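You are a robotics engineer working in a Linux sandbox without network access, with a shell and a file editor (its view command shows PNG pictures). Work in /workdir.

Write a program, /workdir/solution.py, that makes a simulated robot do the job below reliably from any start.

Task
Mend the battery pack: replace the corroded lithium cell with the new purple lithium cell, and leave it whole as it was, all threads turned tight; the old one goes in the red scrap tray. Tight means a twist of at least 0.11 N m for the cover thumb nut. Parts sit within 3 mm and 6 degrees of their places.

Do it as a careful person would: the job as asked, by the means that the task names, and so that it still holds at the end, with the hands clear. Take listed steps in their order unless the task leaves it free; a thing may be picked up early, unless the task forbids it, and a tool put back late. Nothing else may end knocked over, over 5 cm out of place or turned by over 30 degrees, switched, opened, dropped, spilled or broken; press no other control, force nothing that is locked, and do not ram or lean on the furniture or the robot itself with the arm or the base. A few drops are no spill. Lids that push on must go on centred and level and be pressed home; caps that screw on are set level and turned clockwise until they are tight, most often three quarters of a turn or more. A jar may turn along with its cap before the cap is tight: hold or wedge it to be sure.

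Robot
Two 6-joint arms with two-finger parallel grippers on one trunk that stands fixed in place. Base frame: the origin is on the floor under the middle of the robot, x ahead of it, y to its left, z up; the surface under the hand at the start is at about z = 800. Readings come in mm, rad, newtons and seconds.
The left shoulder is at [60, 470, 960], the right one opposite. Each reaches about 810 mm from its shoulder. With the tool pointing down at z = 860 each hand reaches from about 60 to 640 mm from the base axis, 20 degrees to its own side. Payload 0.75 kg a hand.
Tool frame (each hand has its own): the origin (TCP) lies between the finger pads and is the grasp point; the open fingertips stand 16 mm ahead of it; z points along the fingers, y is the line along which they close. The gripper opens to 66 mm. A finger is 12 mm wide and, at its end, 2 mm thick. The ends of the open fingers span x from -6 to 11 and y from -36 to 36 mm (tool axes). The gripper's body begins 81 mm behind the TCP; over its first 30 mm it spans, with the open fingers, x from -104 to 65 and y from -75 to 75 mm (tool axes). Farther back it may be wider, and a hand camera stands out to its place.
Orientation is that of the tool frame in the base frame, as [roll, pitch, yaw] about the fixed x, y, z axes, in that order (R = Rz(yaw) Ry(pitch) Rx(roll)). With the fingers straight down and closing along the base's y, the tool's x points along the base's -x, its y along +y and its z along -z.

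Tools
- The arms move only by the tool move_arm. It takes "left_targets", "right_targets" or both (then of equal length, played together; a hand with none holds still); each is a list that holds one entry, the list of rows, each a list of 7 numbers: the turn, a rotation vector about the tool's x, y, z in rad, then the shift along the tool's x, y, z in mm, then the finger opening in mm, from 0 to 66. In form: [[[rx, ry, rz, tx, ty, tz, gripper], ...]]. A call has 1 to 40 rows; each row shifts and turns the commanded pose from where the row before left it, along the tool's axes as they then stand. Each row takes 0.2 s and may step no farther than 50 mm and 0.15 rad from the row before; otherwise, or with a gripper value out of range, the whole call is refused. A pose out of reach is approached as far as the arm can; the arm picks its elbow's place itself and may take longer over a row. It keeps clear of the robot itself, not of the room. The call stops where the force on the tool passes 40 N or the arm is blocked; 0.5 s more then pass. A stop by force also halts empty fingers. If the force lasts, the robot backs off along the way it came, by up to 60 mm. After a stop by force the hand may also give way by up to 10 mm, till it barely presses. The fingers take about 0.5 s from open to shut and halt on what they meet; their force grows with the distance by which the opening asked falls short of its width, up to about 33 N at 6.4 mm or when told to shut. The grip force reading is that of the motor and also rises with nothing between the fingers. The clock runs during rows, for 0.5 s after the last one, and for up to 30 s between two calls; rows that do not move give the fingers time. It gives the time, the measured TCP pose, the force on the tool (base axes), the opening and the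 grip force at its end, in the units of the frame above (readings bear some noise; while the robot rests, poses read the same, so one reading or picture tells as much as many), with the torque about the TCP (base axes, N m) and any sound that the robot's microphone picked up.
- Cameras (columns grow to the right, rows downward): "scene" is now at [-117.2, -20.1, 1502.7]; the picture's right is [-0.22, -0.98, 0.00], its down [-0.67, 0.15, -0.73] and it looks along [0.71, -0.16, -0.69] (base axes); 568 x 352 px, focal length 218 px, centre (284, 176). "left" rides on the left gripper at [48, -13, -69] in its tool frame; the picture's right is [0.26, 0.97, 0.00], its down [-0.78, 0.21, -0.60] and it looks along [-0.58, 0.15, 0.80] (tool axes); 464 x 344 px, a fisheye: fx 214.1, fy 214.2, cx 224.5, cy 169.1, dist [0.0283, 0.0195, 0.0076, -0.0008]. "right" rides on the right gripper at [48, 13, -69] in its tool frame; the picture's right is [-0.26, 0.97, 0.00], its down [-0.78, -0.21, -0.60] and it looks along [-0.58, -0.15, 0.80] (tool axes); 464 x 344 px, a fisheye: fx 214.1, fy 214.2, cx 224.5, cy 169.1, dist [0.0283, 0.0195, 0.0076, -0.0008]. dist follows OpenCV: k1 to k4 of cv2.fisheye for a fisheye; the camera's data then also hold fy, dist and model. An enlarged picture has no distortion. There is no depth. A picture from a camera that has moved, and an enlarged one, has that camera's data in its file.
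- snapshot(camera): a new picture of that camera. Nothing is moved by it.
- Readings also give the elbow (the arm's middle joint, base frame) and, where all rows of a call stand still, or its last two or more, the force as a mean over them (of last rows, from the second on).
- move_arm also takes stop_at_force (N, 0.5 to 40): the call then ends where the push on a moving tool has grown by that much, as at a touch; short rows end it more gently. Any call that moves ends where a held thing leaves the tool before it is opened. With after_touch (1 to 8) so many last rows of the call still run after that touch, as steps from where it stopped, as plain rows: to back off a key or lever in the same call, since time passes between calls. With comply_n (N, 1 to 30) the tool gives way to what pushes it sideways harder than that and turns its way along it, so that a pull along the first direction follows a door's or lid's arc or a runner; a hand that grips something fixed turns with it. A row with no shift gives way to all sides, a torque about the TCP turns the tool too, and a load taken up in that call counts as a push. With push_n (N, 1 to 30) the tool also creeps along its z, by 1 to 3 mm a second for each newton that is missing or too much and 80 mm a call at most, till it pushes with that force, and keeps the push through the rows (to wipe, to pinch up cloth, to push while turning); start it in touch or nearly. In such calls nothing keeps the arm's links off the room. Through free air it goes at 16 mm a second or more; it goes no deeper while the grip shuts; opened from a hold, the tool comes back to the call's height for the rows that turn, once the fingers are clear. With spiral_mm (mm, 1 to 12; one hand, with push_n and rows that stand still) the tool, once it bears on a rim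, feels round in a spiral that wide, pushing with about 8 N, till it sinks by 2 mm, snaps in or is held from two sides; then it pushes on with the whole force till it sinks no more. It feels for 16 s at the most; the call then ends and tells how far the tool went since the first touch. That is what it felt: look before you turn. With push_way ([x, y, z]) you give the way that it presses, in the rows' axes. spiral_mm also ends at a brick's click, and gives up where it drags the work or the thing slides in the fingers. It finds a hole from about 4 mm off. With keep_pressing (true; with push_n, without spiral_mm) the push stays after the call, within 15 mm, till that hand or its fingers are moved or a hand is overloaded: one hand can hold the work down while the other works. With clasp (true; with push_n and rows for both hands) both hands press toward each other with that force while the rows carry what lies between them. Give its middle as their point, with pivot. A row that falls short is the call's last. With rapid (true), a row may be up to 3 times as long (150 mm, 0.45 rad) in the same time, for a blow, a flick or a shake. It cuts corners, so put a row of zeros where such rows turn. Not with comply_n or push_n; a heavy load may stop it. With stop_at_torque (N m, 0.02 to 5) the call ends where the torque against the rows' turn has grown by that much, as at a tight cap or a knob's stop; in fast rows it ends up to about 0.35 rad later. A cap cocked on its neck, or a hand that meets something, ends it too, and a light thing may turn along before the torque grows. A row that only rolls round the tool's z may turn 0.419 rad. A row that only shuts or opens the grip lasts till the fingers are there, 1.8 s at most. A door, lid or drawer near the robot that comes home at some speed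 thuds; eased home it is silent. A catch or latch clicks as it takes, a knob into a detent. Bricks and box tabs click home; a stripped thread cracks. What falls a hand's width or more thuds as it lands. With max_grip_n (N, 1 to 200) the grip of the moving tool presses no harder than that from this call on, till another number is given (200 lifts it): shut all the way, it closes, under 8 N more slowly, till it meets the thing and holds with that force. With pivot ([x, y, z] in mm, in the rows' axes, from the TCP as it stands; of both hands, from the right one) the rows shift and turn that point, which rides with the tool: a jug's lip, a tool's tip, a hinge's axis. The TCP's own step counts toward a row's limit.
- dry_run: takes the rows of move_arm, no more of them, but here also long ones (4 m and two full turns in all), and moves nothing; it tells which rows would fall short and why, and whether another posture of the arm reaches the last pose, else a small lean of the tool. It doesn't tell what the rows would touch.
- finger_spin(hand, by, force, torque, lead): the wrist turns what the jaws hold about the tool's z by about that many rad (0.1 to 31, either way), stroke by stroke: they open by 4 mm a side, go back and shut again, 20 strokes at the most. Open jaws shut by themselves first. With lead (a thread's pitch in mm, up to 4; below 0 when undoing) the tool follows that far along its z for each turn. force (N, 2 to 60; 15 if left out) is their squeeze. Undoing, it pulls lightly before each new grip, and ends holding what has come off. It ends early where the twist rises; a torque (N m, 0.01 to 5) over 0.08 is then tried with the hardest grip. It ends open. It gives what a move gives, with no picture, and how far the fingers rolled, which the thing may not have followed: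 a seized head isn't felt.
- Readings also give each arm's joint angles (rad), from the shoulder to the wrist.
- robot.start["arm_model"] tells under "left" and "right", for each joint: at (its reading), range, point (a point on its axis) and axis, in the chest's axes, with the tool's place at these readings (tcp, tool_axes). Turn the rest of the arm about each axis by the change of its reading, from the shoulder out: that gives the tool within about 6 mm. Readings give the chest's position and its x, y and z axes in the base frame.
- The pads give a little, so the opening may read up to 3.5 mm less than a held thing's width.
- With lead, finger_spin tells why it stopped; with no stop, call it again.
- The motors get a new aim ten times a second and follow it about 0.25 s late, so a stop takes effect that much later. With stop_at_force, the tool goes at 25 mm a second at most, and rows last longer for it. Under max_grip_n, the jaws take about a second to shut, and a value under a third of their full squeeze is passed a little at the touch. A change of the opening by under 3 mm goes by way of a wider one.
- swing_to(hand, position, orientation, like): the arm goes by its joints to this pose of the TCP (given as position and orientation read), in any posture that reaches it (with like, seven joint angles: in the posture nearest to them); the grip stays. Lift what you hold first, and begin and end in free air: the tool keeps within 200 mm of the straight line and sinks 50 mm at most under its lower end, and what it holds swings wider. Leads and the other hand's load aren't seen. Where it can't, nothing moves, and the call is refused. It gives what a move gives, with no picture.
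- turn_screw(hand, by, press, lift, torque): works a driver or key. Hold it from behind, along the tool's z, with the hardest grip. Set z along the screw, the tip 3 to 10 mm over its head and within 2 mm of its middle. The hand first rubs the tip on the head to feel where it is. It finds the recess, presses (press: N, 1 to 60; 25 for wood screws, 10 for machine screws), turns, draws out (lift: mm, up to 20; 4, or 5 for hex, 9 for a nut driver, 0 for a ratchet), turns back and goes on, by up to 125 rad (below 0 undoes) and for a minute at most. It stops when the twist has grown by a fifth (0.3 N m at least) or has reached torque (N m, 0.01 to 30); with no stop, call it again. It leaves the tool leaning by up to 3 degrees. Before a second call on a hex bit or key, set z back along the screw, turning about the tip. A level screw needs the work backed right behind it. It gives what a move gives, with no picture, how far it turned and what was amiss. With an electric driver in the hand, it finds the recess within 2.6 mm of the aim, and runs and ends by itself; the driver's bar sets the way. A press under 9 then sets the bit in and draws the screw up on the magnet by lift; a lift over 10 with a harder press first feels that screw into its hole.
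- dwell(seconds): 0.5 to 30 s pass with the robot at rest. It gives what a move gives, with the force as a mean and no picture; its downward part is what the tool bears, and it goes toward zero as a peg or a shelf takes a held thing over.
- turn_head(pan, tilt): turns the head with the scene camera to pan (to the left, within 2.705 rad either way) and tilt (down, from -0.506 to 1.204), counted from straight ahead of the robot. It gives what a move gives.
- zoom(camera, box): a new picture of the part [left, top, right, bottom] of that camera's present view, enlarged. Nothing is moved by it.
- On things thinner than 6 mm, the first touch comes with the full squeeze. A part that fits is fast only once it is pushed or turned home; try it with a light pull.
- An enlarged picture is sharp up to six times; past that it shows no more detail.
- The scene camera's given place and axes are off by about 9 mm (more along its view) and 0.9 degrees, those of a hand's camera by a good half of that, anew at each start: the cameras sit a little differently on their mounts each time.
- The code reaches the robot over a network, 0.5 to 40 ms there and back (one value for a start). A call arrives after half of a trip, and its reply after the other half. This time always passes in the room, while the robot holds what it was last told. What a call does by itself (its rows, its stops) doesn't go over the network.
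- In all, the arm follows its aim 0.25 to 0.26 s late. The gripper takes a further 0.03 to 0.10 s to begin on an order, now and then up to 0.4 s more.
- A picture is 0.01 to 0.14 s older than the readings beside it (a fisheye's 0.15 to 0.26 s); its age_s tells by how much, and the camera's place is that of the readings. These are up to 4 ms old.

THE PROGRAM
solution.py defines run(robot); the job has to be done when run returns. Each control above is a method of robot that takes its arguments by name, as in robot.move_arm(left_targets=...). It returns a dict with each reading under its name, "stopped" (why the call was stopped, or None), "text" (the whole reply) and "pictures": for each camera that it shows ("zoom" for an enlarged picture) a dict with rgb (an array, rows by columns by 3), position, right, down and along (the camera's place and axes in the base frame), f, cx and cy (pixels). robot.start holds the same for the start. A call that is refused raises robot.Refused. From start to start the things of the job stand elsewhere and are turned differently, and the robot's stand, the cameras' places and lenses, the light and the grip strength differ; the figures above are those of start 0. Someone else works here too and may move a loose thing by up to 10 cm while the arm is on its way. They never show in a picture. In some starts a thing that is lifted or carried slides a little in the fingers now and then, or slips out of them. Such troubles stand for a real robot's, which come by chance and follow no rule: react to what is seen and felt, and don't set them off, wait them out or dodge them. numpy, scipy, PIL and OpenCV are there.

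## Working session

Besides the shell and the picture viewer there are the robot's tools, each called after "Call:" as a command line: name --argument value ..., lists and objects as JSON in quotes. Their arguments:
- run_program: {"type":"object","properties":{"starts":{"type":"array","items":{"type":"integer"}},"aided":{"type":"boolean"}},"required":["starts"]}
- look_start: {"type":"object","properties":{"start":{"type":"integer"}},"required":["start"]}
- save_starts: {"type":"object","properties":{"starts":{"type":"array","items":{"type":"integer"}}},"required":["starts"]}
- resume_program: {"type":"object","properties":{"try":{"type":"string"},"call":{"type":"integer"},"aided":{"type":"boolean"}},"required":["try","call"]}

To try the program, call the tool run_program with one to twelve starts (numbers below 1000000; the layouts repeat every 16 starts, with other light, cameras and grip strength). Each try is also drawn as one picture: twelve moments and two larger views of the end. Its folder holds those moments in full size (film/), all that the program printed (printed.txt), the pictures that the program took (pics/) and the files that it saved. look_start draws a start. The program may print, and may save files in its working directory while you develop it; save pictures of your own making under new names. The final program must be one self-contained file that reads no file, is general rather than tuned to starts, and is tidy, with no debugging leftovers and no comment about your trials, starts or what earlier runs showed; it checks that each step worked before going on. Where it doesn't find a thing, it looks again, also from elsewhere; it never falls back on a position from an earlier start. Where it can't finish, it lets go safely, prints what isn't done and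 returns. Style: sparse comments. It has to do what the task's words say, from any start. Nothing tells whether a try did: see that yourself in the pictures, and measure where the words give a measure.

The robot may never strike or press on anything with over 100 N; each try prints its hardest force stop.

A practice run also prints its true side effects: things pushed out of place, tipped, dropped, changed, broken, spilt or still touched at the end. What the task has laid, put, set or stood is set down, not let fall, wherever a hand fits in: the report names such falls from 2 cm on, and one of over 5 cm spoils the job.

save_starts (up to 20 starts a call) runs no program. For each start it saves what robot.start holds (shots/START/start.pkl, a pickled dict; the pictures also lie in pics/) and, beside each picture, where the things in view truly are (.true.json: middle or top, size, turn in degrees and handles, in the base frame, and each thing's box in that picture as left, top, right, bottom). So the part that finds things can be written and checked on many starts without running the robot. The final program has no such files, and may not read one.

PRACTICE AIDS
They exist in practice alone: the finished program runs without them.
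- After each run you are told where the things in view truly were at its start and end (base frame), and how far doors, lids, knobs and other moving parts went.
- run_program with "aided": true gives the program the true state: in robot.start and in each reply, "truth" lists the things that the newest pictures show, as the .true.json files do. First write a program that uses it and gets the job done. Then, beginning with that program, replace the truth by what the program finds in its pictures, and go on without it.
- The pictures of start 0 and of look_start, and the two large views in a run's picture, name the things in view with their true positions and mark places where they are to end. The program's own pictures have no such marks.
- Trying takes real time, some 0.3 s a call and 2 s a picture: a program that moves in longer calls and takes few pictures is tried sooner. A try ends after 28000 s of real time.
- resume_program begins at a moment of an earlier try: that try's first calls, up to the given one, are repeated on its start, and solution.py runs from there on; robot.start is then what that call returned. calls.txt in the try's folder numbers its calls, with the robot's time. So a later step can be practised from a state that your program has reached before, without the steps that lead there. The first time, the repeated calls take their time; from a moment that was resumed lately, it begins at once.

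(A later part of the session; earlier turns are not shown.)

View /tmp/m.png

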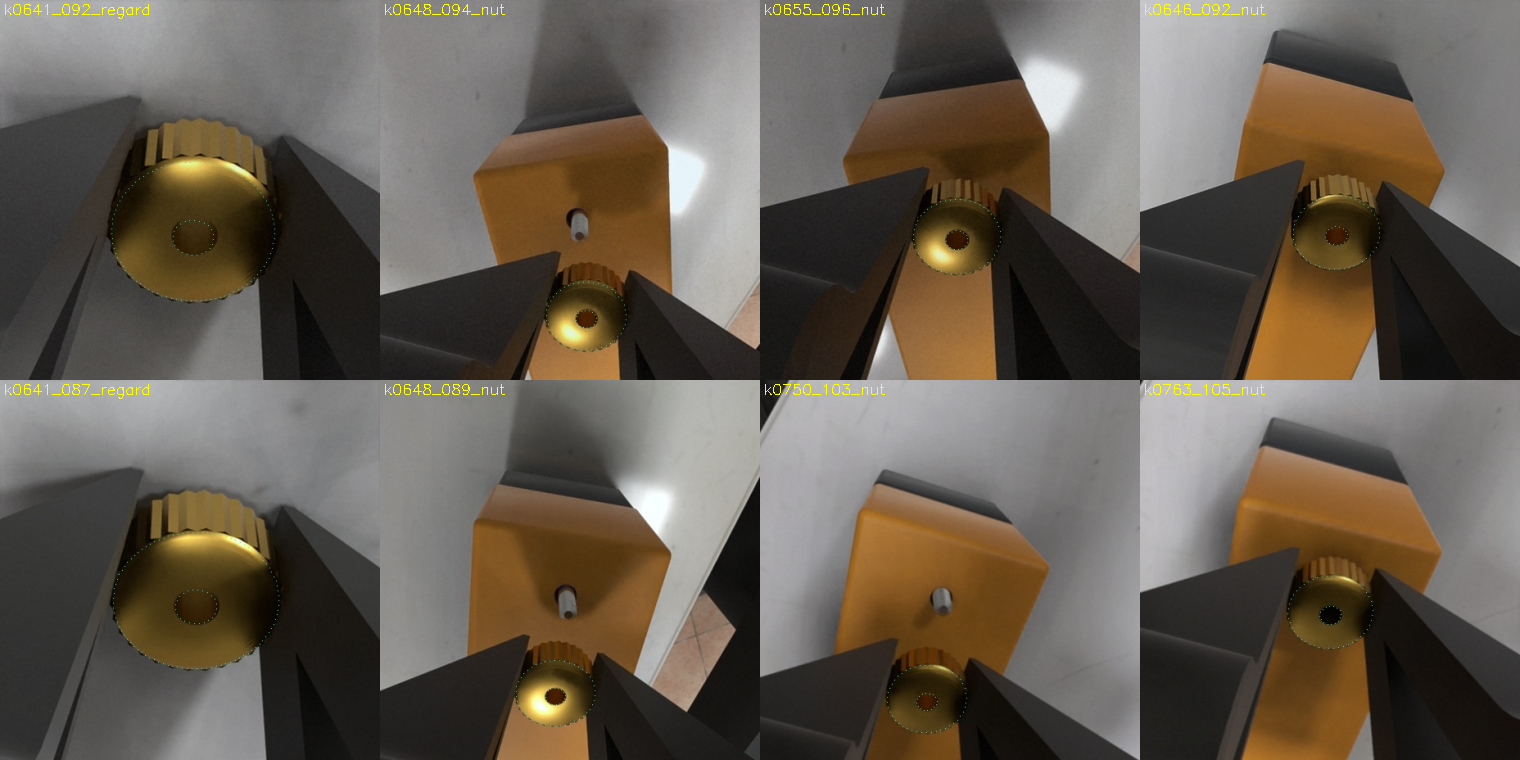

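```bash
cd /workdir && ls && wc -l src/* && cat src/g_job*
```

```text
__pycache__
ba0.py
base.py
build.sh
d1.py
d2.py
d3.py
d4.py
dev.py
devlib.py
ed.py
final.py
fit0.pkl
fit0.py
fit12.pkl
fit14.pkl
fit4.pkl
geo.py
geo2.py
gfit.py
mm.py
mont.py
off.py
old
old_vision.py
pecks.py
pics
runs
shots
solution.py
src
start0
sum.py
t.py
t1.py
t2.py
t3.py
tab.py
tab2.py
x0.pkl
x1.pkl
x_drop.py
  135 src/a_core.py
  217 src/b_vision.py
  156 src/c_shapes.py
  291 src/d_arm.py
   56 src/e_bench.py
  434 src/f_shop.py
  509 src/g_job.py
 1798 total


# ---------------------------------------------------------------- the job

NUDGES = [np.zeros(3)] * 2 + [heading(a) for a in np.array([3, 9, 1, 7, 5, 11]) * np.pi / 6]
THREAD = 5.0
LEAD = 0.75 / (2 * np.pi)
TIGHT = 0.14


class Job(Workshop):
    def __init__(self, robot):
        self.tray, self.new = Thing('the scrap tray', TRAY), Thing('the new cell', CELL)
        self.old = Thing('the corroded cell', OLD_CELL, Pose(UP * CELL_FOOT))
        self.cover = Thing('the cover', COVER, Pose(UP * COVER_FOOT))
        self.board = Thing('the contact board', BOARD, Pose(UP * BOARD_FOOT))
        self.nuts = [Thing(f'thumb nut {k + 1}', NUT, Pose([x, 0, COVER_TOP])) for k, x in enumerate((STUD, -STUD))]
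        super().__init__(robot, [Thing('the pack', PACK), self.tray, self.new, self.cover, self.board, self.old,
                                 *self.nuts])
        self.arm = self.home = None
        self.undone = {nut: 0.0 for nut in self.nuts}
        self.running = []

    def steps(self):
        return [('finding the things', self.set_up),
                *[(f'taking off {nut.name}', partial(self.unscrew, nut)) for nut in self.nuts],
                ('taking off the cover', partial(self.take_off, self.cover)),
                ('taking off the contact board', partial(self.take_off, self.board)),
                ('putting the corroded cell in the scrap tray', self.scrap),
                ('putting in the new cell', partial(self.put_on, self.new, COVER_FOOT - CELL_FOOT)),
                ('putting back the contact board', partial(self.put_on, self.board, STUD_TOP - BOARD_FOOT)),
                ('putting back the cover', partial(self.put_on, self.cover, STUD_TOP + 3 - COVER_TOP)),
                *[(f'tightening {nut.name}', partial(self.screw, nut)) for nut in self.nuts],
                ('trying thumb nut 1 again', partial(self.screw, self.nuts[0])),
                ('putting the pack back in its place', self.tidy)]

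    def relocate(self, thing, pose):
        if thing is self.pack and self.home:
            studs = [[STUD, 0, 0], [-STUD, 0, 0]]
            if np.linalg.norm(pose(studs) - thing.pose(studs), axis=1).min() > 25:
                turn = UP * wrap(pose.yaw - thing.pose.yaw)
                self.home = self.home.moved(at(pose.p - thing.pose.p, 0), turn)
                log('PACK MOVED BY SOMEONE')  #dev
        thing.pose = pose

    def mark(self, thing, fitted):
        if thing.kind is NUT and fitted and not thing.fitted:
            self.undone[thing] = THREAD / LEAD
        thing.fitted = fitted
        closed = PACK if any(nut.fitted and self.undone[nut] < 8 for nut in self.nuts) else COVERED
        self.pack.kind = closed if self.cover.fitted else BOARDED if self.board.fitted else BARE

    def set_up(self):
        self.survey()
        for thing in (self.pack, self.tray, self.new):
            thing.pose = thing.pose or next(self.scout(thing, None), None)
            if thing.pose is None:
                raise Failed(f'{thing.name} was not found')
        self.home = self.home or self.pack.pose
        room = self.bench.room(self.loose(), None)
        self.arm = max(self.arms, key=lambda arm: ((room > 40) & (arm.stretch(self.bench.GRID) < 0)).sum())
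        if self.bring_near(-15):
            self.arm.calibrated = False
        self.prepare(self.arm)

    def bring_near(self, limit):
        """Carries the pack into the reach of the working arm; tells whether that was needed."""
        far = self.arm.stretch(self.pack.pose([nut.seat.p for nut in self.nuts])).max() > limit
        if far:
            self.move(self.pack, lambda arm: self.spots(self.pack, [self.arm, arm], self.pack.pose.p))
        return far

    def find_pack(self):
        """Looks over the bench and measures the pack, which has to be within reach; gives the views of it."""
        self.survey()
        if self.bring_near(10):
            self.survey()
        views = self.sight(self.arm, self.pack)
        return self.find_pack() if self.bring_near(10) else views

    def aside(self, thing):
        """Where a part that comes off the pack is to wait."""
        _, source, grip, goal = self.plan(self.arm, thing, self.spots(thing, [self.arm], self.pack.pose.p), False)
        if goal is None:
            raise Failed(f'there is no room for {thing.name}')
        return source, grip, goal

    # the nuts

    def close_view(self, nut):
        view = self.arm.look(self.pack.pose(drum(nut.seat.p[0], 30, COVER_TOP, 100)))
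        if self.arm.load:
            view.hidden |= view.shadow([view.tool(self.arm.load.grip(NUT.body * [1.3, 1.3, 1]))], 3)
        return view

    def watch_pack(self, nut):
        """Measures the pack again from close over a nut; gives the view."""
        pack, view = self.pack, self.close_view(nut)
        pose, share = refit(view, PACK.held, pack.pose, [2, 2, 0.05, 5e-4, 5e-4, 0.15], nut.seat.p)
        log('   watch share %.2f' % share, pose.p - pack.pose.p, '%.1f' % np.degrees(pose.yaw - pack.pose.yaw))  #dev
        sketch(view, 'watch', [pose(SHELL)])  #dev
        if share < 0.72:
            raise Failed('the pack is not where it was')
        pack.pose = pose
        return view

    def watch_nut(self, view, nut):
        """Measures how the held nut sits in the fingers."""
        view.hidden[:] = 0
        held, share = fit([view], NUT.held, view.tool * nut.grip, [0.3, 0.5, 3, 0.003, 0.003, 0.003], (5, 2, 1))
        log('in hand %.2f' % share, (view.tool.inv() * held).p, nut.grip.p)  #dev
        sketch(view, 'nut', [held(p.corners) for p in NUT.held])  #dev
        if share > 0.5:
            nut.grip = view.tool.inv() * held

    def height_of(self, nut):
        """How high the held nut is over its seat, as the camera sees both."""
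        view = self.close_view(nut)
        pack = fit([view], PACK.held, self.pack.pose, [3, 3, 4, 5e-4, 5e-4, 0.1], about=nut.seat.p)[0]
        self.watch_nut(view, nut)
        log('nut height %.1f' % ((view.tool * nut.grip).p[2] - pack(nut.seat.p)[2]), pack.inv()((view.tool * nut.grip).p) - nut.seat.p)  #dev
        return (view.tool * nut.grip).p[2] - pack(nut.seat.p)[2]

    def round_nut(self, nut, height, roll):
        """Brings the open fingers round a nut that stands this high on its stud, and closes them."""
        arm = self.arm

        def goal():
            return arm.joints(arm.upright(self.place_of(nut)(UP * (max(height + NUT.tips, 6.0) + TIP))), roll)

        arm.asked = 28.0
        if gap(arm.pose.p, self.place_of(nut).p) > 6 or arm.pose.p[2] > BENCH + 125:
            self.travel(arm, np.r_[goal()[:5], arm.q[5]])
        else:
            arm.jaws(28)
        arm.roll_to(roll)
        self.watch_pack(nut)
        miss = arm.chain.forward(goal())[0].p - arm.pose.p
        if np.hypot(*miss[:2]) > 0.8 or not -1.3 < miss[2] < 0.7:
            miss = arm.settle(goal())
            log('   centre', miss)  #dev
        arm.press(0)
        closed = arm.jaws(0, NUT.width)
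        if arm.opening < NUT.width / 2:
            nut.pose, nut.fallen = self.place_of(nut), True
            self.mark(nut, False)
        if not closed or abs(miss[2]) > 3.5:
            raise Failed(f'the fingers did not close on {nut.name}')

    def unscrew(self, nut):
        arm = self.arm
        if not nut.fitted:
            return
        self.find_pack()
        goal = self.aside(nut)[2]
        for _ in range(12):
            self.round_nut(nut, min(THREAD, self.undone[nut] * LEAD), -arm.ROLL * arm.side)
            arm.press(9)
            arm.roll_to(arm.ROLL * arm.side)
            log('   undo', arm.pose.p, arm.opening, arm.torque[2], arm.force)  #dev
            arm.press(0)
            self.undone[nut] += 2 * arm.ROLL
            if self.undone[nut] * LEAD > THREAD + 0.4 and self.lift_nut(nut):
                return self.put(arm, goal)
        raise Failed(f'{nut.name} does not come off')

    def lift_nut(self, nut):
        """Lifts the nut, and tells whether it came away from the pack."""
        arm = self.arm
        nut.grip, arm.load = Pose(UP * (TIP + NUT.tips), fingers_down(0)), nut
        self.mark(nut, False)
        arm.lift(14, 3)
        view, before = self.close_view(nut), self.pack.pose
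        fits = [fit([view], PACK.held, before.moved(UP * z), [3, 3, 5, 0.03, 0.1, 0.03]) for z in (0, 10)]
        risen = max(fits, key=lambda f: f[1])[0](nut.seat.p)[2] - before(nut.seat.p)[2]
        log('lift nut: pack risen %.1f' % risen, np.array([f[1] for f in fits]))  #dev
        if risen < 6:
            return True
        arm.lift(-14, 3)
        nut.grip = arm.load = None
        self.mark(nut, True)
        return False

    def screw(self, nut):
        arm = self.arm
        if not nut.fitted:
            self.fetch(nut)
            self.sleeve(nut)
        else:
            self.find_pack()
        press = 11
        for _ in range(16):
            if arm.opening > NUT.width + 3:
                self.round_nut(nut, np.clip(self.undone[nut] * LEAD, 0, THREAD), arm.ROLL * arm.side)
            tight = self.run_down(nut) if self.undone[nut] > 14 else self.turn_home(nut, press)
            if arm.pose.p[2] < self.lowest_grip(nut):
                press = max(press - 1.5, 8)
            arm.press(0)
            arm.jaws(28)
            if tight:
                self.undone[nut] = 0.0
                self.mark(nut, True)
                self.watch_pack(nut)
                return self.withdraw(arm, self.pack.top)
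        raise Failed(f'{nut.name} does not turn tight')

    def lowest_grip(self, nut):
        """Below this height of the hand, its fingertips would rub on the cover."""
        return self.place_of(nut).p[2] + TIP + 1.2

    def turn_nut(self, nut, by):
        """Turns the nut clockwise, as far as the wrist allows; tells whether it could."""
        arm, before = self.arm, self.arm.read[5]
        left = before * arm.side + arm.ROLL
        if left > 0.1:
            arm.roll(min(left, by))
            self.undone[nut] -= abs(arm.read[5] - before)
        return left > 0.1

    def run_down(self, nut):
        """One stroke on the free thread, whose torque is noted."""
        self.arm.press(7)
        for _ in range(2):
            if self.turn_nut(nut, self.arm.ROLL):
                self.running.append(self.arm.twist())
        log('   run z %.1f op %.1f undone %.1f' % (self.arm.pose.p[2] - self.place_of(nut).p[2] - TIP, self.arm.opening, self.undone[nut]), np.array(self.running[-2:]))  #dev

    def turn_home(self, nut, press):
        """One stroke in short steps; tells whether the nut is tight.

        The hand bears down on the nut, and harder if the torque stalls, so that the pack does not turn along."""
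        arm, twists = self.arm, [0.0]
        free = max(0.03, np.median(self.running or [0.06]))
        wary = 6 if self.undone[nut] == 0 else 0
        out = []  #dev
        arm.press(press)
        while press < 24 and self.turn_nut(nut, 0.1 if wary > 0 else 0.35 if self.undone[nut] < 8 else 1.2):
            twist = arm.torque[2] - free
            twists.append(arm.twist() - free if wary > 0 or twist > 0.06 else twist)
            wary = 2 if twists[-1] > 0.06 else wary - 1
            out.append('%.1f:%.2f' % (self.undone[nut], twists[-1]))  #dev
            if arm.pose.p[2] < self.lowest_grip(nut):
                log('   do z %.1f op %.1f F %.0f free %.3f' % (arm.pose.p[2] - self.lowest_grip(nut) + 1.2, arm.opening, arm.force[2], free), 'slid p%d' % press, *out[-12:])  #dev
                break
            if np.mean(twists[-2:]) > TIGHT or twists[-1] > TIGHT + 0.05:
                log('   do z %.1f op %.1f F %.0f free %.3f' % (arm.pose.p[2] - self.lowest_grip(nut) + 1.2, arm.opening, arm.force[2], free), 'tight p%d' % press, *out[-12:])  #dev
                return True
            if min(twists[-3:]) > 0.06:
                press += 2
                arm.press(press)
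        else: log('   do z %.1f op %.1f F %.0f free %.3f' % (arm.pose.p[2] - self.lowest_grip(nut) + 1.2, arm.opening, arm.force[2], free), 'None p%d' % press, *out[-12:])  #dev
        return False

    def sleeve(self, nut):
        """Sets the held nut over the tip of its stud."""
        arm, outward = self.arm, np.sign(nut.seat.p[0])
        facing = Pose(R=yawed(np.pi * (outward > 0)))
        tip = at(nut.seat.p, STUD_TOP)
        pose = self.pack.pose * Pose(tip) * facing * nut.grip.inv()
        needed = wrap(pose.yaw - arm.chain.forward(arm.joints(pose, 0.0))[0].yaw) * arm.side
        facing = self.pack.pose.R @ facing.R @ yawed((np.clip(needed, -2.7, 2.7) - needed) * arm.side)

        def tool(point):
            return Pose(point, facing) * nut.grip.inv()

        self.travel(arm, arm.joints(tool(self.pack.pose(tip - [16 * outward, 0, 0]))))
        for nudge in NUDGES + NUDGES[2:]:
            arm.settle(tool(self.pack.pose(tip + [-16 * outward, 0, 3])), 2.0, 2)
            view = self.watch_pack(nut)
            self.watch_nut(view, nut)
            expected = self.pack.pose * Pose(tip)
            stud, share = fit([view], [STUD_PART], expected, [1, 1, 0.1, 1e-4, 1e-4, 1e-4], (2, 1.2, 0.8))
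            log('stud %.2f' % share, (expected.inv() * stud).p, 'nudge', nudge, view.tool.R.T @ nudge)  #dev
            sketch(view, 'sleeve', [stud(STUD_PART.corners)])  #dev
            entry = tool((stud if share > 0.4 else expected).p + nudge)
            if self.peck(entry, 0.3, 8):
                if self.height_of(nut) < THREAD + 2:
                    nut.grip = arm.load = None
                    return self.mark(nut, True)
                arm.lift(12, 4)
        raise Failed(f'{nut.name} does not go on its stud')

    # cover, board and cells

    def peck(self, entry, tolerance, stroke):
        """Lowers the load from just above the pose where it has to enter; tells whether it went in."""
        arm = self.arm
        above = entry.moved(UP * 2)
        miss = arm.settle(above, tolerance, 5)
        if miss[2] > -2:
            arm.sink(arm.joints(entry.moved(-UP * stroke)))
        depth = entry.p[2] - arm.pose.p[2]
        log('   peck miss', miss, 'depth %.1f' % depth, 'drift', (arm.pose.p - entry.p)[:2])  #dev
        if depth < 3.5:
            arm.swing(arm.order(arm.joints(entry.moved(UP * 8))))
        return depth >= 3.5

    def lift_out(self, thing, source, grip):
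        arm = self.arm
        self.grasp(arm, thing, source, grip)
        self.mark(thing, False)
        clear = COVER_FOOT if thing is self.old else STUD_TOP
        arm.lift(clear + 8 - thing.seat.p[2], 5)

    def take_off(self, thing):
        if thing.fitted:
            self.find_pack()
            source, grip, goal = self.aside(thing)
            self.lift_out(thing, source, grip)
            self.put(self.arm, goal)

    def find_corroded(self, views):
        """The place in the pack of the one cell whose top is not purple."""
        shares = []
        for x in (PITCH, 0.0, -PITCH):
            ring = self.pack.pose(drum(x, 7.2, CELL_FOOT + 64))
            seen = [(sample(purple(v), v.pixels(ring), 0), sample(v.hidden, v.pixels(ring), 0) == 0) for v in views]
            shares.append((sum((a & b).sum() for a, b in seen) / max(1, sum(b.sum() for _, b in seen)), x))
        log('purple', shares)  #dev
        (least, x), (second, _), _ = sorted(shares)
        if least > 0.35 or second < 0.5:
            raise Failed('the corroded cell cannot be told from the others')
        return Pose([x, 0, CELL_FOOT])

    def tray_places(self):
        floor = spins(Pose(at(self.tray.pose.p, BENCH + 4)))
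        if self.place_of(self.old).lying:
            floor = [pose * OLD_CELL.toppled for pose in spins(Pose(floor[0].p, self.tray.pose.R), 2)]
        return [(pose, 0.0) for pose in floor]

    def scrapped(self):
        old = self.old
        return not old.fitted and (np.abs(self.tray.pose.inv()(old.middle)) < [42, 35, 45]).all()

    def scrap(self):
        old = self.old
        if old.fitted:
            old.seat = self.new.seat = self.find_corroded(self.find_pack())
            cost, source, grip, goal = self.plan(self.arm, old, self.tray_places(), False)
            if cost > 100:
                nearest = min(self.arms, key=lambda arm: arm.stretch(self.tray.pose.p))
                spots = self.spots(old, [self.arm, nearest], self.tray.pose.p)
                cost, source, grip, goal = self.plan(self.arm, old, spots, False)
            if goal is None:
                raise Failed(f'there is no room for {old.name}')
            self.lift_out(old, source, grip)
            self.put(self.arm, goal)
        self.survey()
        arm = self.nearest(self.tray.pose.p) if self.scrapped() else self.move(old, lambda _: self.tray_places())
        self.prepare(arm)
        self.sight(arm, self.tray)
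        self.sight(arm, old)
        if not self.scrapped():
            raise Failed(f'{old.name} is not in the tray')

    def fetch(self, thing):
        """Takes a part from the bench into the working hand, having measured the pack."""
        arm = self.arm
        if arm.stretch(thing.pose.p) > 0:
            self.survey()
            self.move(thing, lambda carrier: self.spots(thing, [arm, carrier], thing.pose.p))
        self.find_pack()
        self.sight(arm, thing)
        if not self.stands(thing):
            thing.fallen = True
            raise Failed(f'{thing.name} has fallen over')
        seats = spins(self.pack.pose * thing.seat, 16 if thing.kind is NUT else 2 if thing.kind.round else 1)
        cost, source, grip, goal = self.plan(arm, thing, [(seat, 0.0) for seat in seats], False)
        if cost > 200:
            self.move(thing, lambda carrier: self.spots(thing, [arm, carrier], thing.pose.p))
            raise Failed(f'{thing.name} was not where the hand could take it')
        self.grasp(arm, thing, source, grip)
        if thing.kind is NUT:
            self.regard(arm, [2, 0.7, 0.1, 0.003, 0.003, 0.003])
        arm.lift(12, 4)
        return self.pack.pose.inv() * goal

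    def check_pack(self):
        """Measures the pack again from beside it, past the load."""
        arm, pack = self.arm, self.pack
        view = arm.look(pack.pose(pack.kind.body), 25)
        view.hidden |= view.shadow([view.tool(arm.load.grip(arm.load.kind.body))], 3)
        pose, share = refit(view, pack.kind.parts, pack.pose, [3, 3, 0.05, 5e-4, 5e-4, 0.05])
        log('check pack %.2f' % share, pose.p - pack.pose.p, '%.1f' % np.degrees(pose.yaw - pack.pose.yaw))  #dev
        sketch(view, 'check', [pose(p.corners) for p in pack.kind.parts])  #dev
        if share < 0.55:
            raise Failed('the pack is not where it was')
        pack.pose = pose

    def put_on(self, thing, travel):
        """Fits a part that has to be lined up this far above its seat."""
        arm, pack = self.arm, self.pack
        if thing.fitted:
            return
        seat = self.fetch(thing)

        def tool(shift):
            return pack.pose * seat.moved(shift) * thing.grip.inv()

        aside = (seat * thing.grip.inv()).R[:, 1] * arm.side * (thing.kind.size[1] + 18)
        for nudge in NUDGES:
            high = aside + UP * (STUD_TOP + 14 - seat.p[2])
            self.travel(arm, arm.joints(tool(high if arm.reach(tool(high)) is not None else high - 2.7 * aside)), True)
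            self.regard(arm)
            self.check_pack()
            self.travel(arm, arm.joints(tool([0, 0, 0])))
            arm.glide(tool(UP * (travel + 10)), 5)
            if self.peck(tool(nudge * 1.3 + UP * travel), 0.4, 7):
                break
        else:
            raise Failed(f'{thing.name} does not go into its place')
        sunk = (arm.pose * thing.grip).p[2] - (pack.pose * seat).p[2]
        arm.lift(-sunk - 9, 3)
        proud = (arm.pose * thing.grip).p[2] - (pack.pose * seat).p[2]
        log('seated', thing.name, 'proud %.1f' % proud)  #dev
        if proud > 3:
            raise Failed(f'{thing.name} does not go home')
        self.release(arm)
        self.mark(thing, True)
        self.withdraw(arm, BENCH + STUD_TOP)

    def tidy(self):
        self.survey()
        if not self.scrapped():
            self.scrap()
        arm = self.nearest(self.pack.pose.p)
        self.prepare(arm)
        self.sight(arm, self.pack)
        if gap(self.pack.pose.p, self.home.p) > 25 or abs(wrap(self.pack.pose.yaw - self.home.yaw)) > 0.3:
            self.sight(self.move(self.pack, lambda arm: [(level(self.home), 0.0)]), self.pack)
            if gap(self.pack.pose.p, self.home.p) > 35:
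                raise Failed('the pack is not back in its place')
        self.survey()

    # trouble

    def stands(self, thing):
        return not (thing.pose.lying or self.support(thing, thing.pose))

    def pick_up(self, thing):
        """Finds a thing that has fallen and, unless it has come to rest where it belongs, stands it on the bench."""
        self.survey()
        arm = self.nearest(thing.pose.p)
        self.prepare(arm)
        if thing.seat and gap(thing.pose.p, self.pack.pose.p) < 80:
            self.sight(arm, thing)
            pose = self.pack.pose.inv() * thing.pose
            log('recover', thing.name, 'in pack', P(pose))  #dev
            if gap(pose.p, thing.seat.p) < 3.5 and pose.p[2] - thing.seat.p[2] < (10 if thing.kind is NUT else 3.5):
                self.mark(thing, True)
        else:
            self.sight(arm, thing)
        for _ in range(3):
            if thing.fitted or self.stands(thing) or thing is self.old and not self.support(thing, thing.pose):
                thing.fallen = False
                return
            self.sight(self.move(thing, lambda carrier: self.spots(thing, [self.arm, carrier], thing.pose.p)), thing)
        raise Failed(f'{thing.name} could not be stood up')

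    def let_go(self):
        """Stands down what a hand still holds, and lifts the hands clear."""
        for arm in self.arms:
            thing = arm.load
            if thing and arm.opening > thing.kind.width - 5:
                held = arm.pose * thing.grip
                goals = [(cost + 10 * np.linalg.norm(rotvec(pose.R @ held.R.T)), pose)
                         for pose, cost in self.spots(thing, [arm], held.p)
                         if arm.reach(pose * thing.grip.inv()) is not None]
                self.put(arm, min(goals, key=lambda goal: goal[0], default=(0, level(thing.pose or held)))[1])
            elif thing:
                thing.pose, thing.fallen = level(arm.pose * thing.grip), True
                arm.load = thing.grip = None
            if arm.pose.p[2] < BENCH + 130:
                arm.press(0)
                arm.jaws(min(66.0, max(arm.opening + 12, 30.0)))
                arm.lift(BENCH + 130 - arm.pose.p[2], 10)

    def attempt(self, name, action):
        """Runs an action; tells whether it worked."""
        try:
            action()
        except Exception as trouble:
            print(f'{name}: {trouble}')
            log('TROUBLE', name, trouble, '' if isinstance(trouble, Failed) else traceback.format_exc())  #dev
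            return False
        return True

    def recover(self):
        self.let_go()
        for thing in self.things:
            if thing.fallen:
                self.pick_up(thing)

    def do(self, first=0):
        steps = self.steps()
        for k, (name, action) in list(enumerate(steps))[first:]:
            checkpoint(self, k)  #dev
            log('==', name)  #dev
            if not any((not tries or self.attempt(name, self.recover)) and self.attempt(name, action)
                       for tries in range(6)):
                if any(self.attempt('letting go', self.let_go) for _ in range(3)):
                    self.attempt('parking', self.survey)
                print('not done:', ', '.join(name for name, _ in steps[k:]))
                return
        print('done')


def run(robot):
    Job(robot).do()
```

```bash
cd /workdir && cat src/f_shop*
```

```text
# ---------------------------------------------------------------- finding and moving things

def level(pose):
    """The pose of a thing that has been stood on the bench."""
    return Pose(at(pose.p, BENCH), yawed(pose.yaw))


def spins(pose, count=16):
    return [pose * Pose(R=yawed(2 * np.pi * k / count)) for k in range(count)]


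class Workshop:
    """Both arms, the loose things and the means to find and move these."""

    def __init__(self, robot, things):
        self.robot, self.things = robot, things
        self.arms = [Arm(robot, 'left'), Arm(robot, 'right')]
        self.pack = things[0]
        self.bench = self.frame = None

    def loose(self, *but):
        return [t for t in self.things if t.pose and not (t.fitted or t.grip or t in but)]

    def place_of(self, thing):
        return self.pack.pose * thing.seat if thing.fitted else thing.pose

    # finding

    def park(self, arm):
        rest = Pose([240, arm.side * 400, 1050], fingers_down(0))
        if np.linalg.norm(arm.pose.p - rest.p) < 50:
            return
        if self.bench:
            self.travel(arm, arm.joints(rest), keep_height=True)
        else:
            arm.lift(max(1.0, 1000 - arm.pose.p[2]))
            arm.glide(rest, 40)

    def overview(self):
        if self.frame is None:
            self.robot.turn_head(pan=0.0, tilt=0.9)
            wide = View(self.robot.snapshot(camera='scene')['pictures']['scene'])
            self.frame = wide.box(block(440, 800, BENCH, BENCH + 100) + [420, 30, 0]).tolist()
        return View(self.robot.zoom(camera='scene', box=self.frame)['pictures']['zoom'])

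    def survey(self):
        """Looks over the bench with the scene camera, for things that have moved and for clear places."""
        for arm in self.arms:
            self.park(arm)
        view = self.overview()
        bench = Bench(view, [])
        for thing in self.things:
            if thing.fitted or thing.fallen or thing.pose and self.shows(view, thing, 14):
                continue
            if thing.pose is None or bench.clear[bench.footprint(thing)].mean() > 0.5:
                for pose in self.seek([view], thing, thing.pose, 0.4)[:1]:
                    self.relocate(thing, pose)
        self.bench = Bench(view, self.loose(), self.bench)
        log('survey', *['%s %s' % (t.name, P(t.pose)) for t in self.loose()])  #dev
        sketch(view, 'survey', [t.pose(t.kind.hull) for t in self.loose()])  #dev
        return view

    def shows(self, view, thing, radius):
        """Where the view shows the thing near its known place, or None."""
        kind = thing.kind
        swing = 0.0 if kind.round and not thing.pose.lying else 0.25
        pose, score = search(view, kind.colour(view), kind.hull, thing.pose, radius, swing, 3.0)
        log('   shows', thing.name, round(score, 2), pose.p - thing.pose.p)  #dev
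        return pose if score > 0.3 else None

    def support(self, thing, pose):
        """The pack or the loose cover, where a part at this pose rests on one of them."""
        for base in self.loose(thing):
            x, y, z = base.pose.inv()(pose(UP * thing.kind.size[2] / 2))
            if thing.seat and (base is self.pack or base.kind is COVER) and abs(x) < 70 and abs(y) < 32 and z > 30:
                return base
        return None

    def outlines(self, thing, pose):
        kind = thing.kind
        return kind.lying if pose.lying else kind.perched if self.support(thing, pose) else kind.parts

    def match_up(self, views, thing, pose):
        """The best fit of a thing's outlines near this pose, and the share of them that match."""
        kind, parts, perched = thing.kind, self.outlines(thing, pose), self.support(thing, pose)
        rise, tilt = (6, 0.003 if kind.round else 0.1) if perched else (2, 0.003)
        if not (pose.lying or perched):
            pose = Pose(pose.p, yawed(pose.yaw))
        spread = np.array([[5, 5, rise], [tilt, tilt, 0.1]]) @ pose.R ** 2
        return fit(views, parts, pose, spread.ravel(), about=UP * kind.size[2] / 2 * pose.lying)

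    def seek(self, views, thing, last, least, anyhow=False):
        """Where the views may show a thing, the likeliest first; 'anyhow' includes lying and perched."""
        kind, found = thing.kind, []
        start, radius = (level(last), 240) if last else (Pose([400, 0, BENCH]), 340)
        others = [t.pose(t.kind.body) for t in self.loose(thing) if t is not self.pack and t.kind is not TRAY]
        pack = [self.pack.pose(self.pack.kind.body)] if self.pack in self.loose(thing) else []
        starts = [(start, radius, others + pack)]
        if anyhow and thing.seat:
            alike = [self.place_of(t)(kind.body) for t in self.things if t.kind is kind and t.fitted]
            alike += [self.pack.pose(cell) for cell in CELLS if kind is CELL and gap(cell.mean(0), thing.seat.p) > 9]
            top = COVER_FOOT if kind.size[2] > 60 else thing.seat.p[2] + 10 * (kind is not NUT)
            starts.append((Pose(self.pack.pose(UP * top), start.R), 72, others + alike))
            starts += [(Pose(at(t.pose.p, t.top), start.R), 72, pack) for t in self.loose(thing) if t.kind is COVER]
        if anyhow and kind.round:
            starts += [(pose * kind.toppled, radius, hidden) for pose, radius, hidden in starts]
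        for view in map(copy.copy, views):
            fingers = view.hidden
            for pose, radius, hidden in starts:
                view.hidden = fingers | view.shadow(hidden)
                swing = 0.0 if kind.round and not pose.lying else np.pi / 2
                pose, score = search(view, kind.colour(view) & (view.hidden == 0), kind.hull, pose, radius, swing,
                                     allowed=last and self.bench.open)
                if score > least and bool(self.support(thing, pose)) == (pose.p[2] > BENCH + 30):
                    pose, share = self.match_up([view], thing, pose)
                    found.append((score + share / 2, pose))
                    log('   seek', thing.name, '%.2f %.2f' % (score, share), P(pose))  #dev
        return [pose for _, pose in sorted(found, key=lambda f: -f[0])]

    def relocate(self, thing, pose):
        thing.pose = pose

    def calibrate(self, arm, thing):
        """Calibrates an arm at a thing, and places it so that it finds the thing where the scene camera does."""
        kind, views = thing.kind, []
        middle = thing.middle
        out = arm.outward(middle)
        aside = np.cross(UP, out)
        arm.asked = 45.0
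        for shift, distance, rolls in ((-15 * out, 125, (2.4, 0.8, -0.8, -2.4)), (-60 * out, 105, (-1.0, 1.0)),
                                       (55 * aside - 25 * out, 110, (0.0,)), (-55 * aside - 25 * out, 110, (0.0,))):
            height = max(0.0, BENCH + 50 - middle[2])
            self.travel(arm, arm.joints(arm.facing(middle + shift + UP * height, distance), arm.read[5]), True)
            for roll in rolls:
                arm.roll_to(roll)
                tips = [arm.pose(finger(side, arm.opening, 20)) for side in (1, -1)]
                views.append(arm.look(np.vstack([thing.pose(kind.body * [1.15, 1.4, 1]), *tips])))
        before, pose = thing.pose, arm.calibrate(views, kind, thing.pose)
        after = self.shows(self.survey(), thing, 60) or before
        shift = min((at(seen.p, BENCH) - pose.p for seen in (before, after)), key=np.linalg.norm)
        arm.chain = arm.chain.shifted(shift)
        self.relocate(thing, pose.moved(shift))
        log('calibrated', arm.hand, P(thing.pose), np.degrees(arm.offsets), arm.last_fit[0][6:9], arm.chain.shoulder, 'share %.2f' % ((abs(arm.last_fit[1]) < 1).sum() / sum(t.expected for t in arm.last_fit[2] + arm.last_fit[3])))  #dev

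    def make_way(self, arm):
        for other in self.arms:
            if other is not arm:
                self.park(other)

    def nearest(self, place):
        return min(self.arms, key=lambda arm: max(0.0, arm.stretch(place)) + arm.handicap)

    def prepare(self, arm):
        """Clears the way for an arm and calibrates it if that is still to do."""
        self.make_way(arm)
        if not arm.calibrated:
            marks = [t for t in self.loose() if t.kind in (PACK, COVERED, TRAY, COVER) and not t.fallen]
            marks.sort(key=lambda t: max(0.0, arm.stretch(t.pose.p)) + 30 * (t.kind is TRAY))
            self.calibrate(arm, marks[arm.failures // 2 % len(marks)])

    def both_sides(self, arm, middle, yaw=None, points=None):
        """Two views of a place with the hand's camera, from opposite sides and across 'yaw'."""
        self.make_way(arm)
        stance = arm.facing(middle, max(100.0, BENCH + 140 - middle[2]))
        across = 0.0 if yaw is None else wrap(stance.yaw - yaw, np.pi) * arm.side
        rolls = np.clip(wrap(np.array([1, -1]) * np.pi / 2 - across), -2.8, 2.8)
        arm.asked = 66.0
        self.travel(arm, arm.joints(stance, arm.read[5]), True)
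        views = []
        for roll in sorted(rolls, key=lambda roll: abs(roll - arm.read[5])):
            arm.roll_to(roll)
            views.append(arm.look(points, 20))
        return views

    def scout(self, thing, last):
        """Looks for a thing from one place after another, and yields where it may be."""
        places = [np.array([400, y, BENCH]) for y in (50, -150, 250, 430)]
        if last:
            places = [at(last.p, BENCH), None] + sorted(places, key=lambda place: gap(place, last.p))[:2]
        for place in places:
            if place is None:
                views = [self.survey()]
            elif min(arm.stretch(place) for arm in self.arms) < 60:
                views = self.both_sides(self.nearest(place), place + UP * 100)
            else:
                continue
            tried = []
            for pose in self.seek(views, thing, last, 0.25, bool(last)):
                if len(tried) < 3 and all(gap(pose.p, p.p) > 8 or pose.lying != p.lying for p in tried):
                    tried.append(pose)
                    yield pose

    def sight(self, arm, thing):
        """Measures a thing's pose with the hand's camera, looking for it if need be; gives the views."""
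        kind, last = thing.kind, thing.pose
        seat = [self.pack.pose * thing.seat] if thing.fallen and thing.seat else []
        for guess in chain([pose for pose in seat if gap(pose.p, last.p) < 30], [last], self.scout(thing, last)):
            self.relocate(thing, guess)
            views = self.both_sides(arm, thing.middle, None if kind.round else guess.yaw, guess(kind.body))
            poses = [guess] + [self.shows(view, thing, 24) for view in views]
            fits = [self.match_up(views, thing, pose) for pose in poses if pose]
            pose, share = max(fits, key=lambda f: f[1])
            if share < 0.8 and not kind.round:
                fits += [self.match_up(views, thing, pose * Pose([x, 0, 0])) for x in (-24, -12, 12, 24)]
            if kind is NUT and pose.lying:
                middle = Pose(pose(UP * NUT.size[2] / 2))
                fits += [self.match_up(views, thing, turn * middle.inv() * pose) for turn in spins(middle, 12)]
            pose, share = max(fits, key=lambda f: f[1])
            log('sight', arm.hand, thing.name, P(pose), 'share', np.array([f[1] for f in fits]), 'moved', pose.p - thing.pose.p)  #dev
            for v in views: sketch(v, 'sight', [pose(p.corners) for p in kind.parts])  #dev
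            self.relocate(thing, pose if share > 0.62 else last)
            if share > 0.62:
                if kind is CELL and pose.lying:
                    self.find_plus(arm, thing)
                return views
        raise Failed(f'{thing.name} was not found')

    def find_plus(self, arm, cell):
        """Takes for the top of a lying cell the end where the wrap reaches round the rim."""
        axis, shares = cell.pose.R[:, 2], []
        for height, way in ((1, -1), (63, 1)):
            face = cell.pose(np.vstack([drum(0, radius, height) for radius in (5, 7)]))
            views = self.both_sides(arm, face.mean(0) + 45 * way * axis, np.arctan2(axis[0], -axis[1]), face)
            view = max(views, key=lambda view: way * view.eye.p @ axis)
            shares.append(sample(purple(view), view.pixels(face[face[:, 2] < cell.middle[2]]), 0).mean())
            sketch(view, 'ends', [face])  #dev
        log('ends', shares)  #dev
        if shares[0] > shares[1]:
            cell.pose = cell.pose * Pose(UP * CELL.size[2], rot([np.pi, 0, 0]))

    def regard(self, arm, spread=(3, 1, 3, 0.02, 0.1, 0.02)):
        """Measures how the held thing sits in the fingers."""
        thing = arm.load
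        view = arm.look((arm.pose * thing.grip)(thing.kind.body), 22)
        if thing.kind.round:
            view.hidden[:] = 0
        fits, held = [], view.tool * thing.grip
        for slid in (0, 0.12, 0.24):
            for way in (-UP, view.tool.R[:, 2]):
                if not fits or slid and max(share for _, share in fits) < 0.85:
                    fits.append(fit([view], thing.kind.held, held.moved(way * slid * thing.kind.size[2]), spread,
                                    (9, 5, 2.5, 1.2) if slid else (4, 2.5, 1.5, 1.2)))
        pose, share = max(fits, key=lambda f: f[1])
        grip = view.tool.inv() * pose  #dev
        log('regard', thing.name, 'share %.2f' % share, (thing.grip.inv() * grip).p, np.degrees(rotvec((thing.grip.inv() * grip).R)), 'grip', grip.p)  #dev
        sketch(view, 'regard', [pose(p.corners) for p in thing.kind.held])  #dev
        if share > 0.5:
            thing.grip = view.tool.inv() * pose

    # planning

    def spots(self, thing, arms, near):
        """Clear places for a thing, with their costs. It is within the upright reach of the first arm there."""
        bench, kind = self.bench, thing.kind
        room = bench.room(self.loose(thing), thing)
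        if thing is not self.pack:
            room = np.minimum(room, cv2.distanceTransform(~bench.footprint(self.pack) * np.uint8(1),
                                                          cv2.DIST_L2, 5) * bench.STEP - 30)
        yaws = [0.0] if kind.round else np.arange(6) * np.pi / 6
        goals = []
        for yaw in [thing.pose.yaw] if thing is self.pack else yaws:
            along = [bench.GRID + heading(yaw)[:2] * (kind.size[0] - kind.size[1]) * k for k in (-0.6, 0, 0.6)]
            space = np.min([bench.read(room, points) for points in along], axis=0) - kind.size[1] / 2
            stretch = np.max([arms[0].stretch(points) for points in along], axis=0) + 45 * (thing is self.pack)
            cost = (np.maximum(55 - space, 0) ** 2 / 20 + np.linalg.norm(bench.GRID - near[:2], axis=-1) / 10
                    + np.maximum(arms[-1].stretch(bench.GRID), 0) / 4)
            cost[(space < 14) | (stretch > 0) | (arms[0].stretch(bench.GRID) < -300)] = np.inf
            for _ in range(3 if kind.round or thing is self.pack else 1):
                best = np.unravel_index(cost.argmin(), cost.shape)
                if cost[best] < np.inf:
                    place = Pose(at(bench.GRID[best], BENCH), yawed(yaw))
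                    turns = 16 if kind.round else 1 if thing is self.pack else 2
                    goals += [(pose, cost[best]) for pose in spins(place, turns)]
                    cost[np.linalg.norm(bench.GRID - bench.GRID[best], axis=-1) < 45] = np.inf
        if thing.pose and thing.pose.lying and not thing.fitted:
            rocked = [Pose(UP * 5, rot([0, angle, 0])) for angle in (0.6, -0.6)] if kind is NUT else [Pose()]
            return ([(pose * way, cost) for pose, cost in goals for way in rocked]
                    + [(pose * kind.toppled, cost + 200 + 60 * pose.R[:, 0] @ arms[0].outward(pose.p))
                       for pose, cost in goals])
        return goals

    def grip(self, kind, lean, flip):
        """The hand's pose in the frame of the thing that it holds."""
        pad = np.array([0.0 if kind is NUT else 2.5, 0, TIP - 6])
        return Pose(UP * (kind.tips + 6), fingers_down(flip) @ rot([0, lean, 0])) * Pose(-pad)

    def plan(self, arm, thing, goals, lean=True):
        """The cheapest way for this arm to take a thing to one of the goals: cost, its pose, the grip, the goal."""
        kind, place = thing.kind, self.place_of(thing)
        perched = not thing.fitted and self.support(thing, place)
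        ignored = thing, perched, None if lean else self.pack
        maps = [(self.bench.heights(self.loose(*ignored), margin), self.bench.heights(self.loose(), margin), weight)
                for margin, weight in ((4, 10.0), (16, 1.0), (28, 0.2))]
        fingers, body = hand_points(kind.width + 20)

        def effort(tool, source):
            q = arm.reach(tool)
            if q is None or arm.reach(Pose(at(tool.p, max(tool.p[2] + 30, BENCH + 125)), tool.R)) is None:
                return np.inf
            cost = 2 * abs(q[5]) + 20 * max(0.0, abs(q[5]) - 2.5) + 10 * abs(q[3]) + 20 * (np.pi - tool.tilt)
            for others, everything, weight in maps:
                for points, grid in ((tool(fingers), others), (tool(body) - UP * 6, everything if source else others)):
                    cost += weight * max(0.0, (self.bench.read(grid, points) - points[:, 2]).max())
            return cost

        if not kind.round:
            sources = [place]
        elif perched and not place.lying:
            stud = min(self.pack.pose([[STUD, 0, 0], [-STUD, 0, 0]]), key=lambda p: gap(p, place.p)) - place.p
            sources = spins(Pose(place.p, yawed(np.arctan2(stud[1], stud[0]))), 2)
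        else:
            sources = spins(place, 2 if place.lying or thing.fitted and kind is not NUT else 16)
        leans = [1.57, 1.05, 0.85] if place.lying else [0, 0.3, 0.55, 0.8, 1.05] if lean and not perched else [0]
        best = np.inf, None, None, None
        for angle in sorted({sign * angle for angle in leans for sign in (-1, 1)}, key=abs):
            for flip in [0] if kind.round else [0, np.pi]:
                grip = self.grip(kind, angle, flip)
                taking, source = min(((effort(pose * grip, True), pose) for pose in sources), key=lambda e: e[0])
                if taking + 20 * abs(angle) * (not place.lying) >= best[0]:
                    continue
                giving, goal = min(((effort(pose * grip, False) + cost, pose) for pose, cost in goals),
                                   key=lambda e: e[0], default=(np.inf, None))
                if taking + giving < best[0]:
                    best = taking + giving, source, grip, goal
        return best

    # moving

    def travel(self, arm, q, keep_height=False):
        """Goes over all that is in the way to above the pose of these joint angles, with a load as low as may be."""
        points = np.vstack(hand_points(max(arm.opening, arm.asked)))
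        if arm.load:
            points = np.vstack([points, arm.load.grip(arm.load.kind.points)])
        grid = self.bench.heights(self.loose(), 14)
        grid = grid + (grid > BENCH) * arm.load.kind.size[2] / 12 if arm.load else np.maximum(grid, BENCH + 90)
        line = arm.line(q, 16 if arm.load else 30)
        needed = [pose.p[2] + (self.bench.read(grid, pose(points)) - pose(points)[:, 2]).max() + 14 for pose, _ in line]
        if keep_height:
            needed = np.maximum(needed, [pose.p[2] for pose, _ in line])
        heights = maximum_filter1d(needed, 3)
        for k in range(1, len(line)):
            heights[k] = max(heights[k], heights[k - 1] - 20)
        for k in range(len(line) - 1, 0, -1):
            heights[k - 1] = max(heights[k - 1], heights[k] - 20)
        if heights[0] > arm.pose.p[2] + 2:
            arm.lift(heights[0] - arm.pose.p[2], 16)
        arm.go([(Pose(at(pose.p, z), pose.R), roll) for (pose, roll), z in zip(line[1:], heights[1:])])
        if arm.stopped:
            raise Failed('the arm met something on its way')

    def confirm(self, arm, thing):
        """A last look from close by at a thing that has been measured."""
        view = arm.look(thing.pose(thing.kind.body), 20)
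        pose, share = refit(view, self.outlines(thing, thing.pose), thing.pose, [3, 3, 1, 0.003, 0.003, 0.03])
        log('confirm', thing.name, '%.2f' % share, pose.p - thing.pose.p)  #dev
        sketch(view, 'confirm', [pose(p.corners) for p in thing.kind.parts])  #dev
        measured_twice = thing.doubted and gap(thing.doubted.p, thing.pose.p) < 3
        if (share < 0.5 or gap(pose.p, thing.pose.p) > 4) and not measured_twice:
            thing.doubted = thing.pose
            raise Failed(f'{thing.name} is not where it was')

    def grasp(self, arm, thing, source, grip):
        tool, whole = source * grip, self.pack if thing.fitted else thing
        lowest = tool(hand_points(0)[0])[:, 2].min()
        tool = tool.moved(UP * max(0.0, whole.pose(whole.kind.body)[:, 2].min() + 1.5 - lowest))
        q = arm.joints(tool)
        arm.asked = min(66.0, thing.kind.width + 20)
        self.travel(arm, q)
        arm.glide(tool.moved(UP * max(10.0, whole.top + 8 - lowest)), 16)
        self.confirm(arm, whole)
        arm.glide(tool.moved(UP * 10), 8)
        blocked = arm.pose.p[2] > tool.p[2] + 17
        miss = tool.p - arm.pose.p if blocked else arm.settle(q, 0.5 if thing.kind is NUT else 0.8, 4)
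        log('grasp', thing.name, 'miss', miss, 'q', q, 'lean %.2f' % (np.pi - tool.tilt))  #dev
        if np.linalg.norm(miss) > 3.5:
            arm.lift(10)
            raise Failed(f'the fingers did not get round {thing.name}')
        self.hold(arm, thing, source)

    def hold(self, arm, thing, pose):
        arm.press(0)
        if not arm.jaws(0, thing.kind.width):
            raise Failed(f'the fingers did not close on {thing.name}')
        grip = arm.pose.inv() * pose
        squared = Pose(R=rot(np.cross(grip.R[:, 1], [0, np.sign(grip.R[1, 1]), 0])))
        thing.grip = Pose(grip.p * [1, 0, 1], squared.R @ grip.R)
        arm.load = thing

    def release(self, arm):
        thing = arm.load
        thing.pose = arm.pose * thing.grip
        arm.load = thing.grip = None
        arm.press(0)
        arm.jaws(min(66.0, thing.kind.width + 18))

    def put(self, arm, goal):
        """Stands the held thing at the goal."""
        thing = arm.load
        self.travel(arm, arm.joints(goal * thing.grip.inv()))
        self.regard(arm)
        tool = goal * thing.grip.inv()
        arm.glide(tool.moved(UP * 8), 10)
        arm.glide(tool.moved(-UP * 6), 3)
        height = (arm.pose * thing.grip).p[2] - goal.p[2]
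        log('put', thing.name, P(goal), 'height %.1f' % height)  #dev
        if height > 6:
            self.bench.clear &= np.linalg.norm(self.bench.GRID - goal.p[:2], axis=-1) > 25
            raise Failed(f'{thing.name} met something where it was to stand')
        self.release(arm)
        thing.pose = Pose(at(thing.pose.p, goal.p[2]), goal.R if goal.lying else yawed(thing.pose.yaw))
        self.withdraw(arm, thing.top)

    def withdraw(self, arm, top):
        """Lifts the open fingers clear of what reaches up to this height."""
        arm.lift(max(20.0, top + TIP + 12 - arm.pose.p[2]), 10)

    def move(self, thing, goals):
        """Takes a loose thing to one of the places that goals(arm) gives, with the arm that does it best."""
        costs = [self.plan(arm, thing, goals(arm))[0] + arm.handicap for arm in self.arms]
        log('move', thing.name, np.array(costs))  #dev
        if min(costs) > 400:
            raise Failed(f'neither hand can move {thing.name}')
        arm = self.arms[int(np.argmin(costs))]
        self.prepare(arm)
        self.sight(arm, thing)
        cost, source, grip, goal = self.plan(arm, thing, goals(arm))
        if cost > 400:
            raise Failed(f'{thing.name} is not where the hand can take it')
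        self.grasp(arm, thing, source, grip)
        arm.lift(12, 4)
        self.put(arm, goal)
        return arm
```

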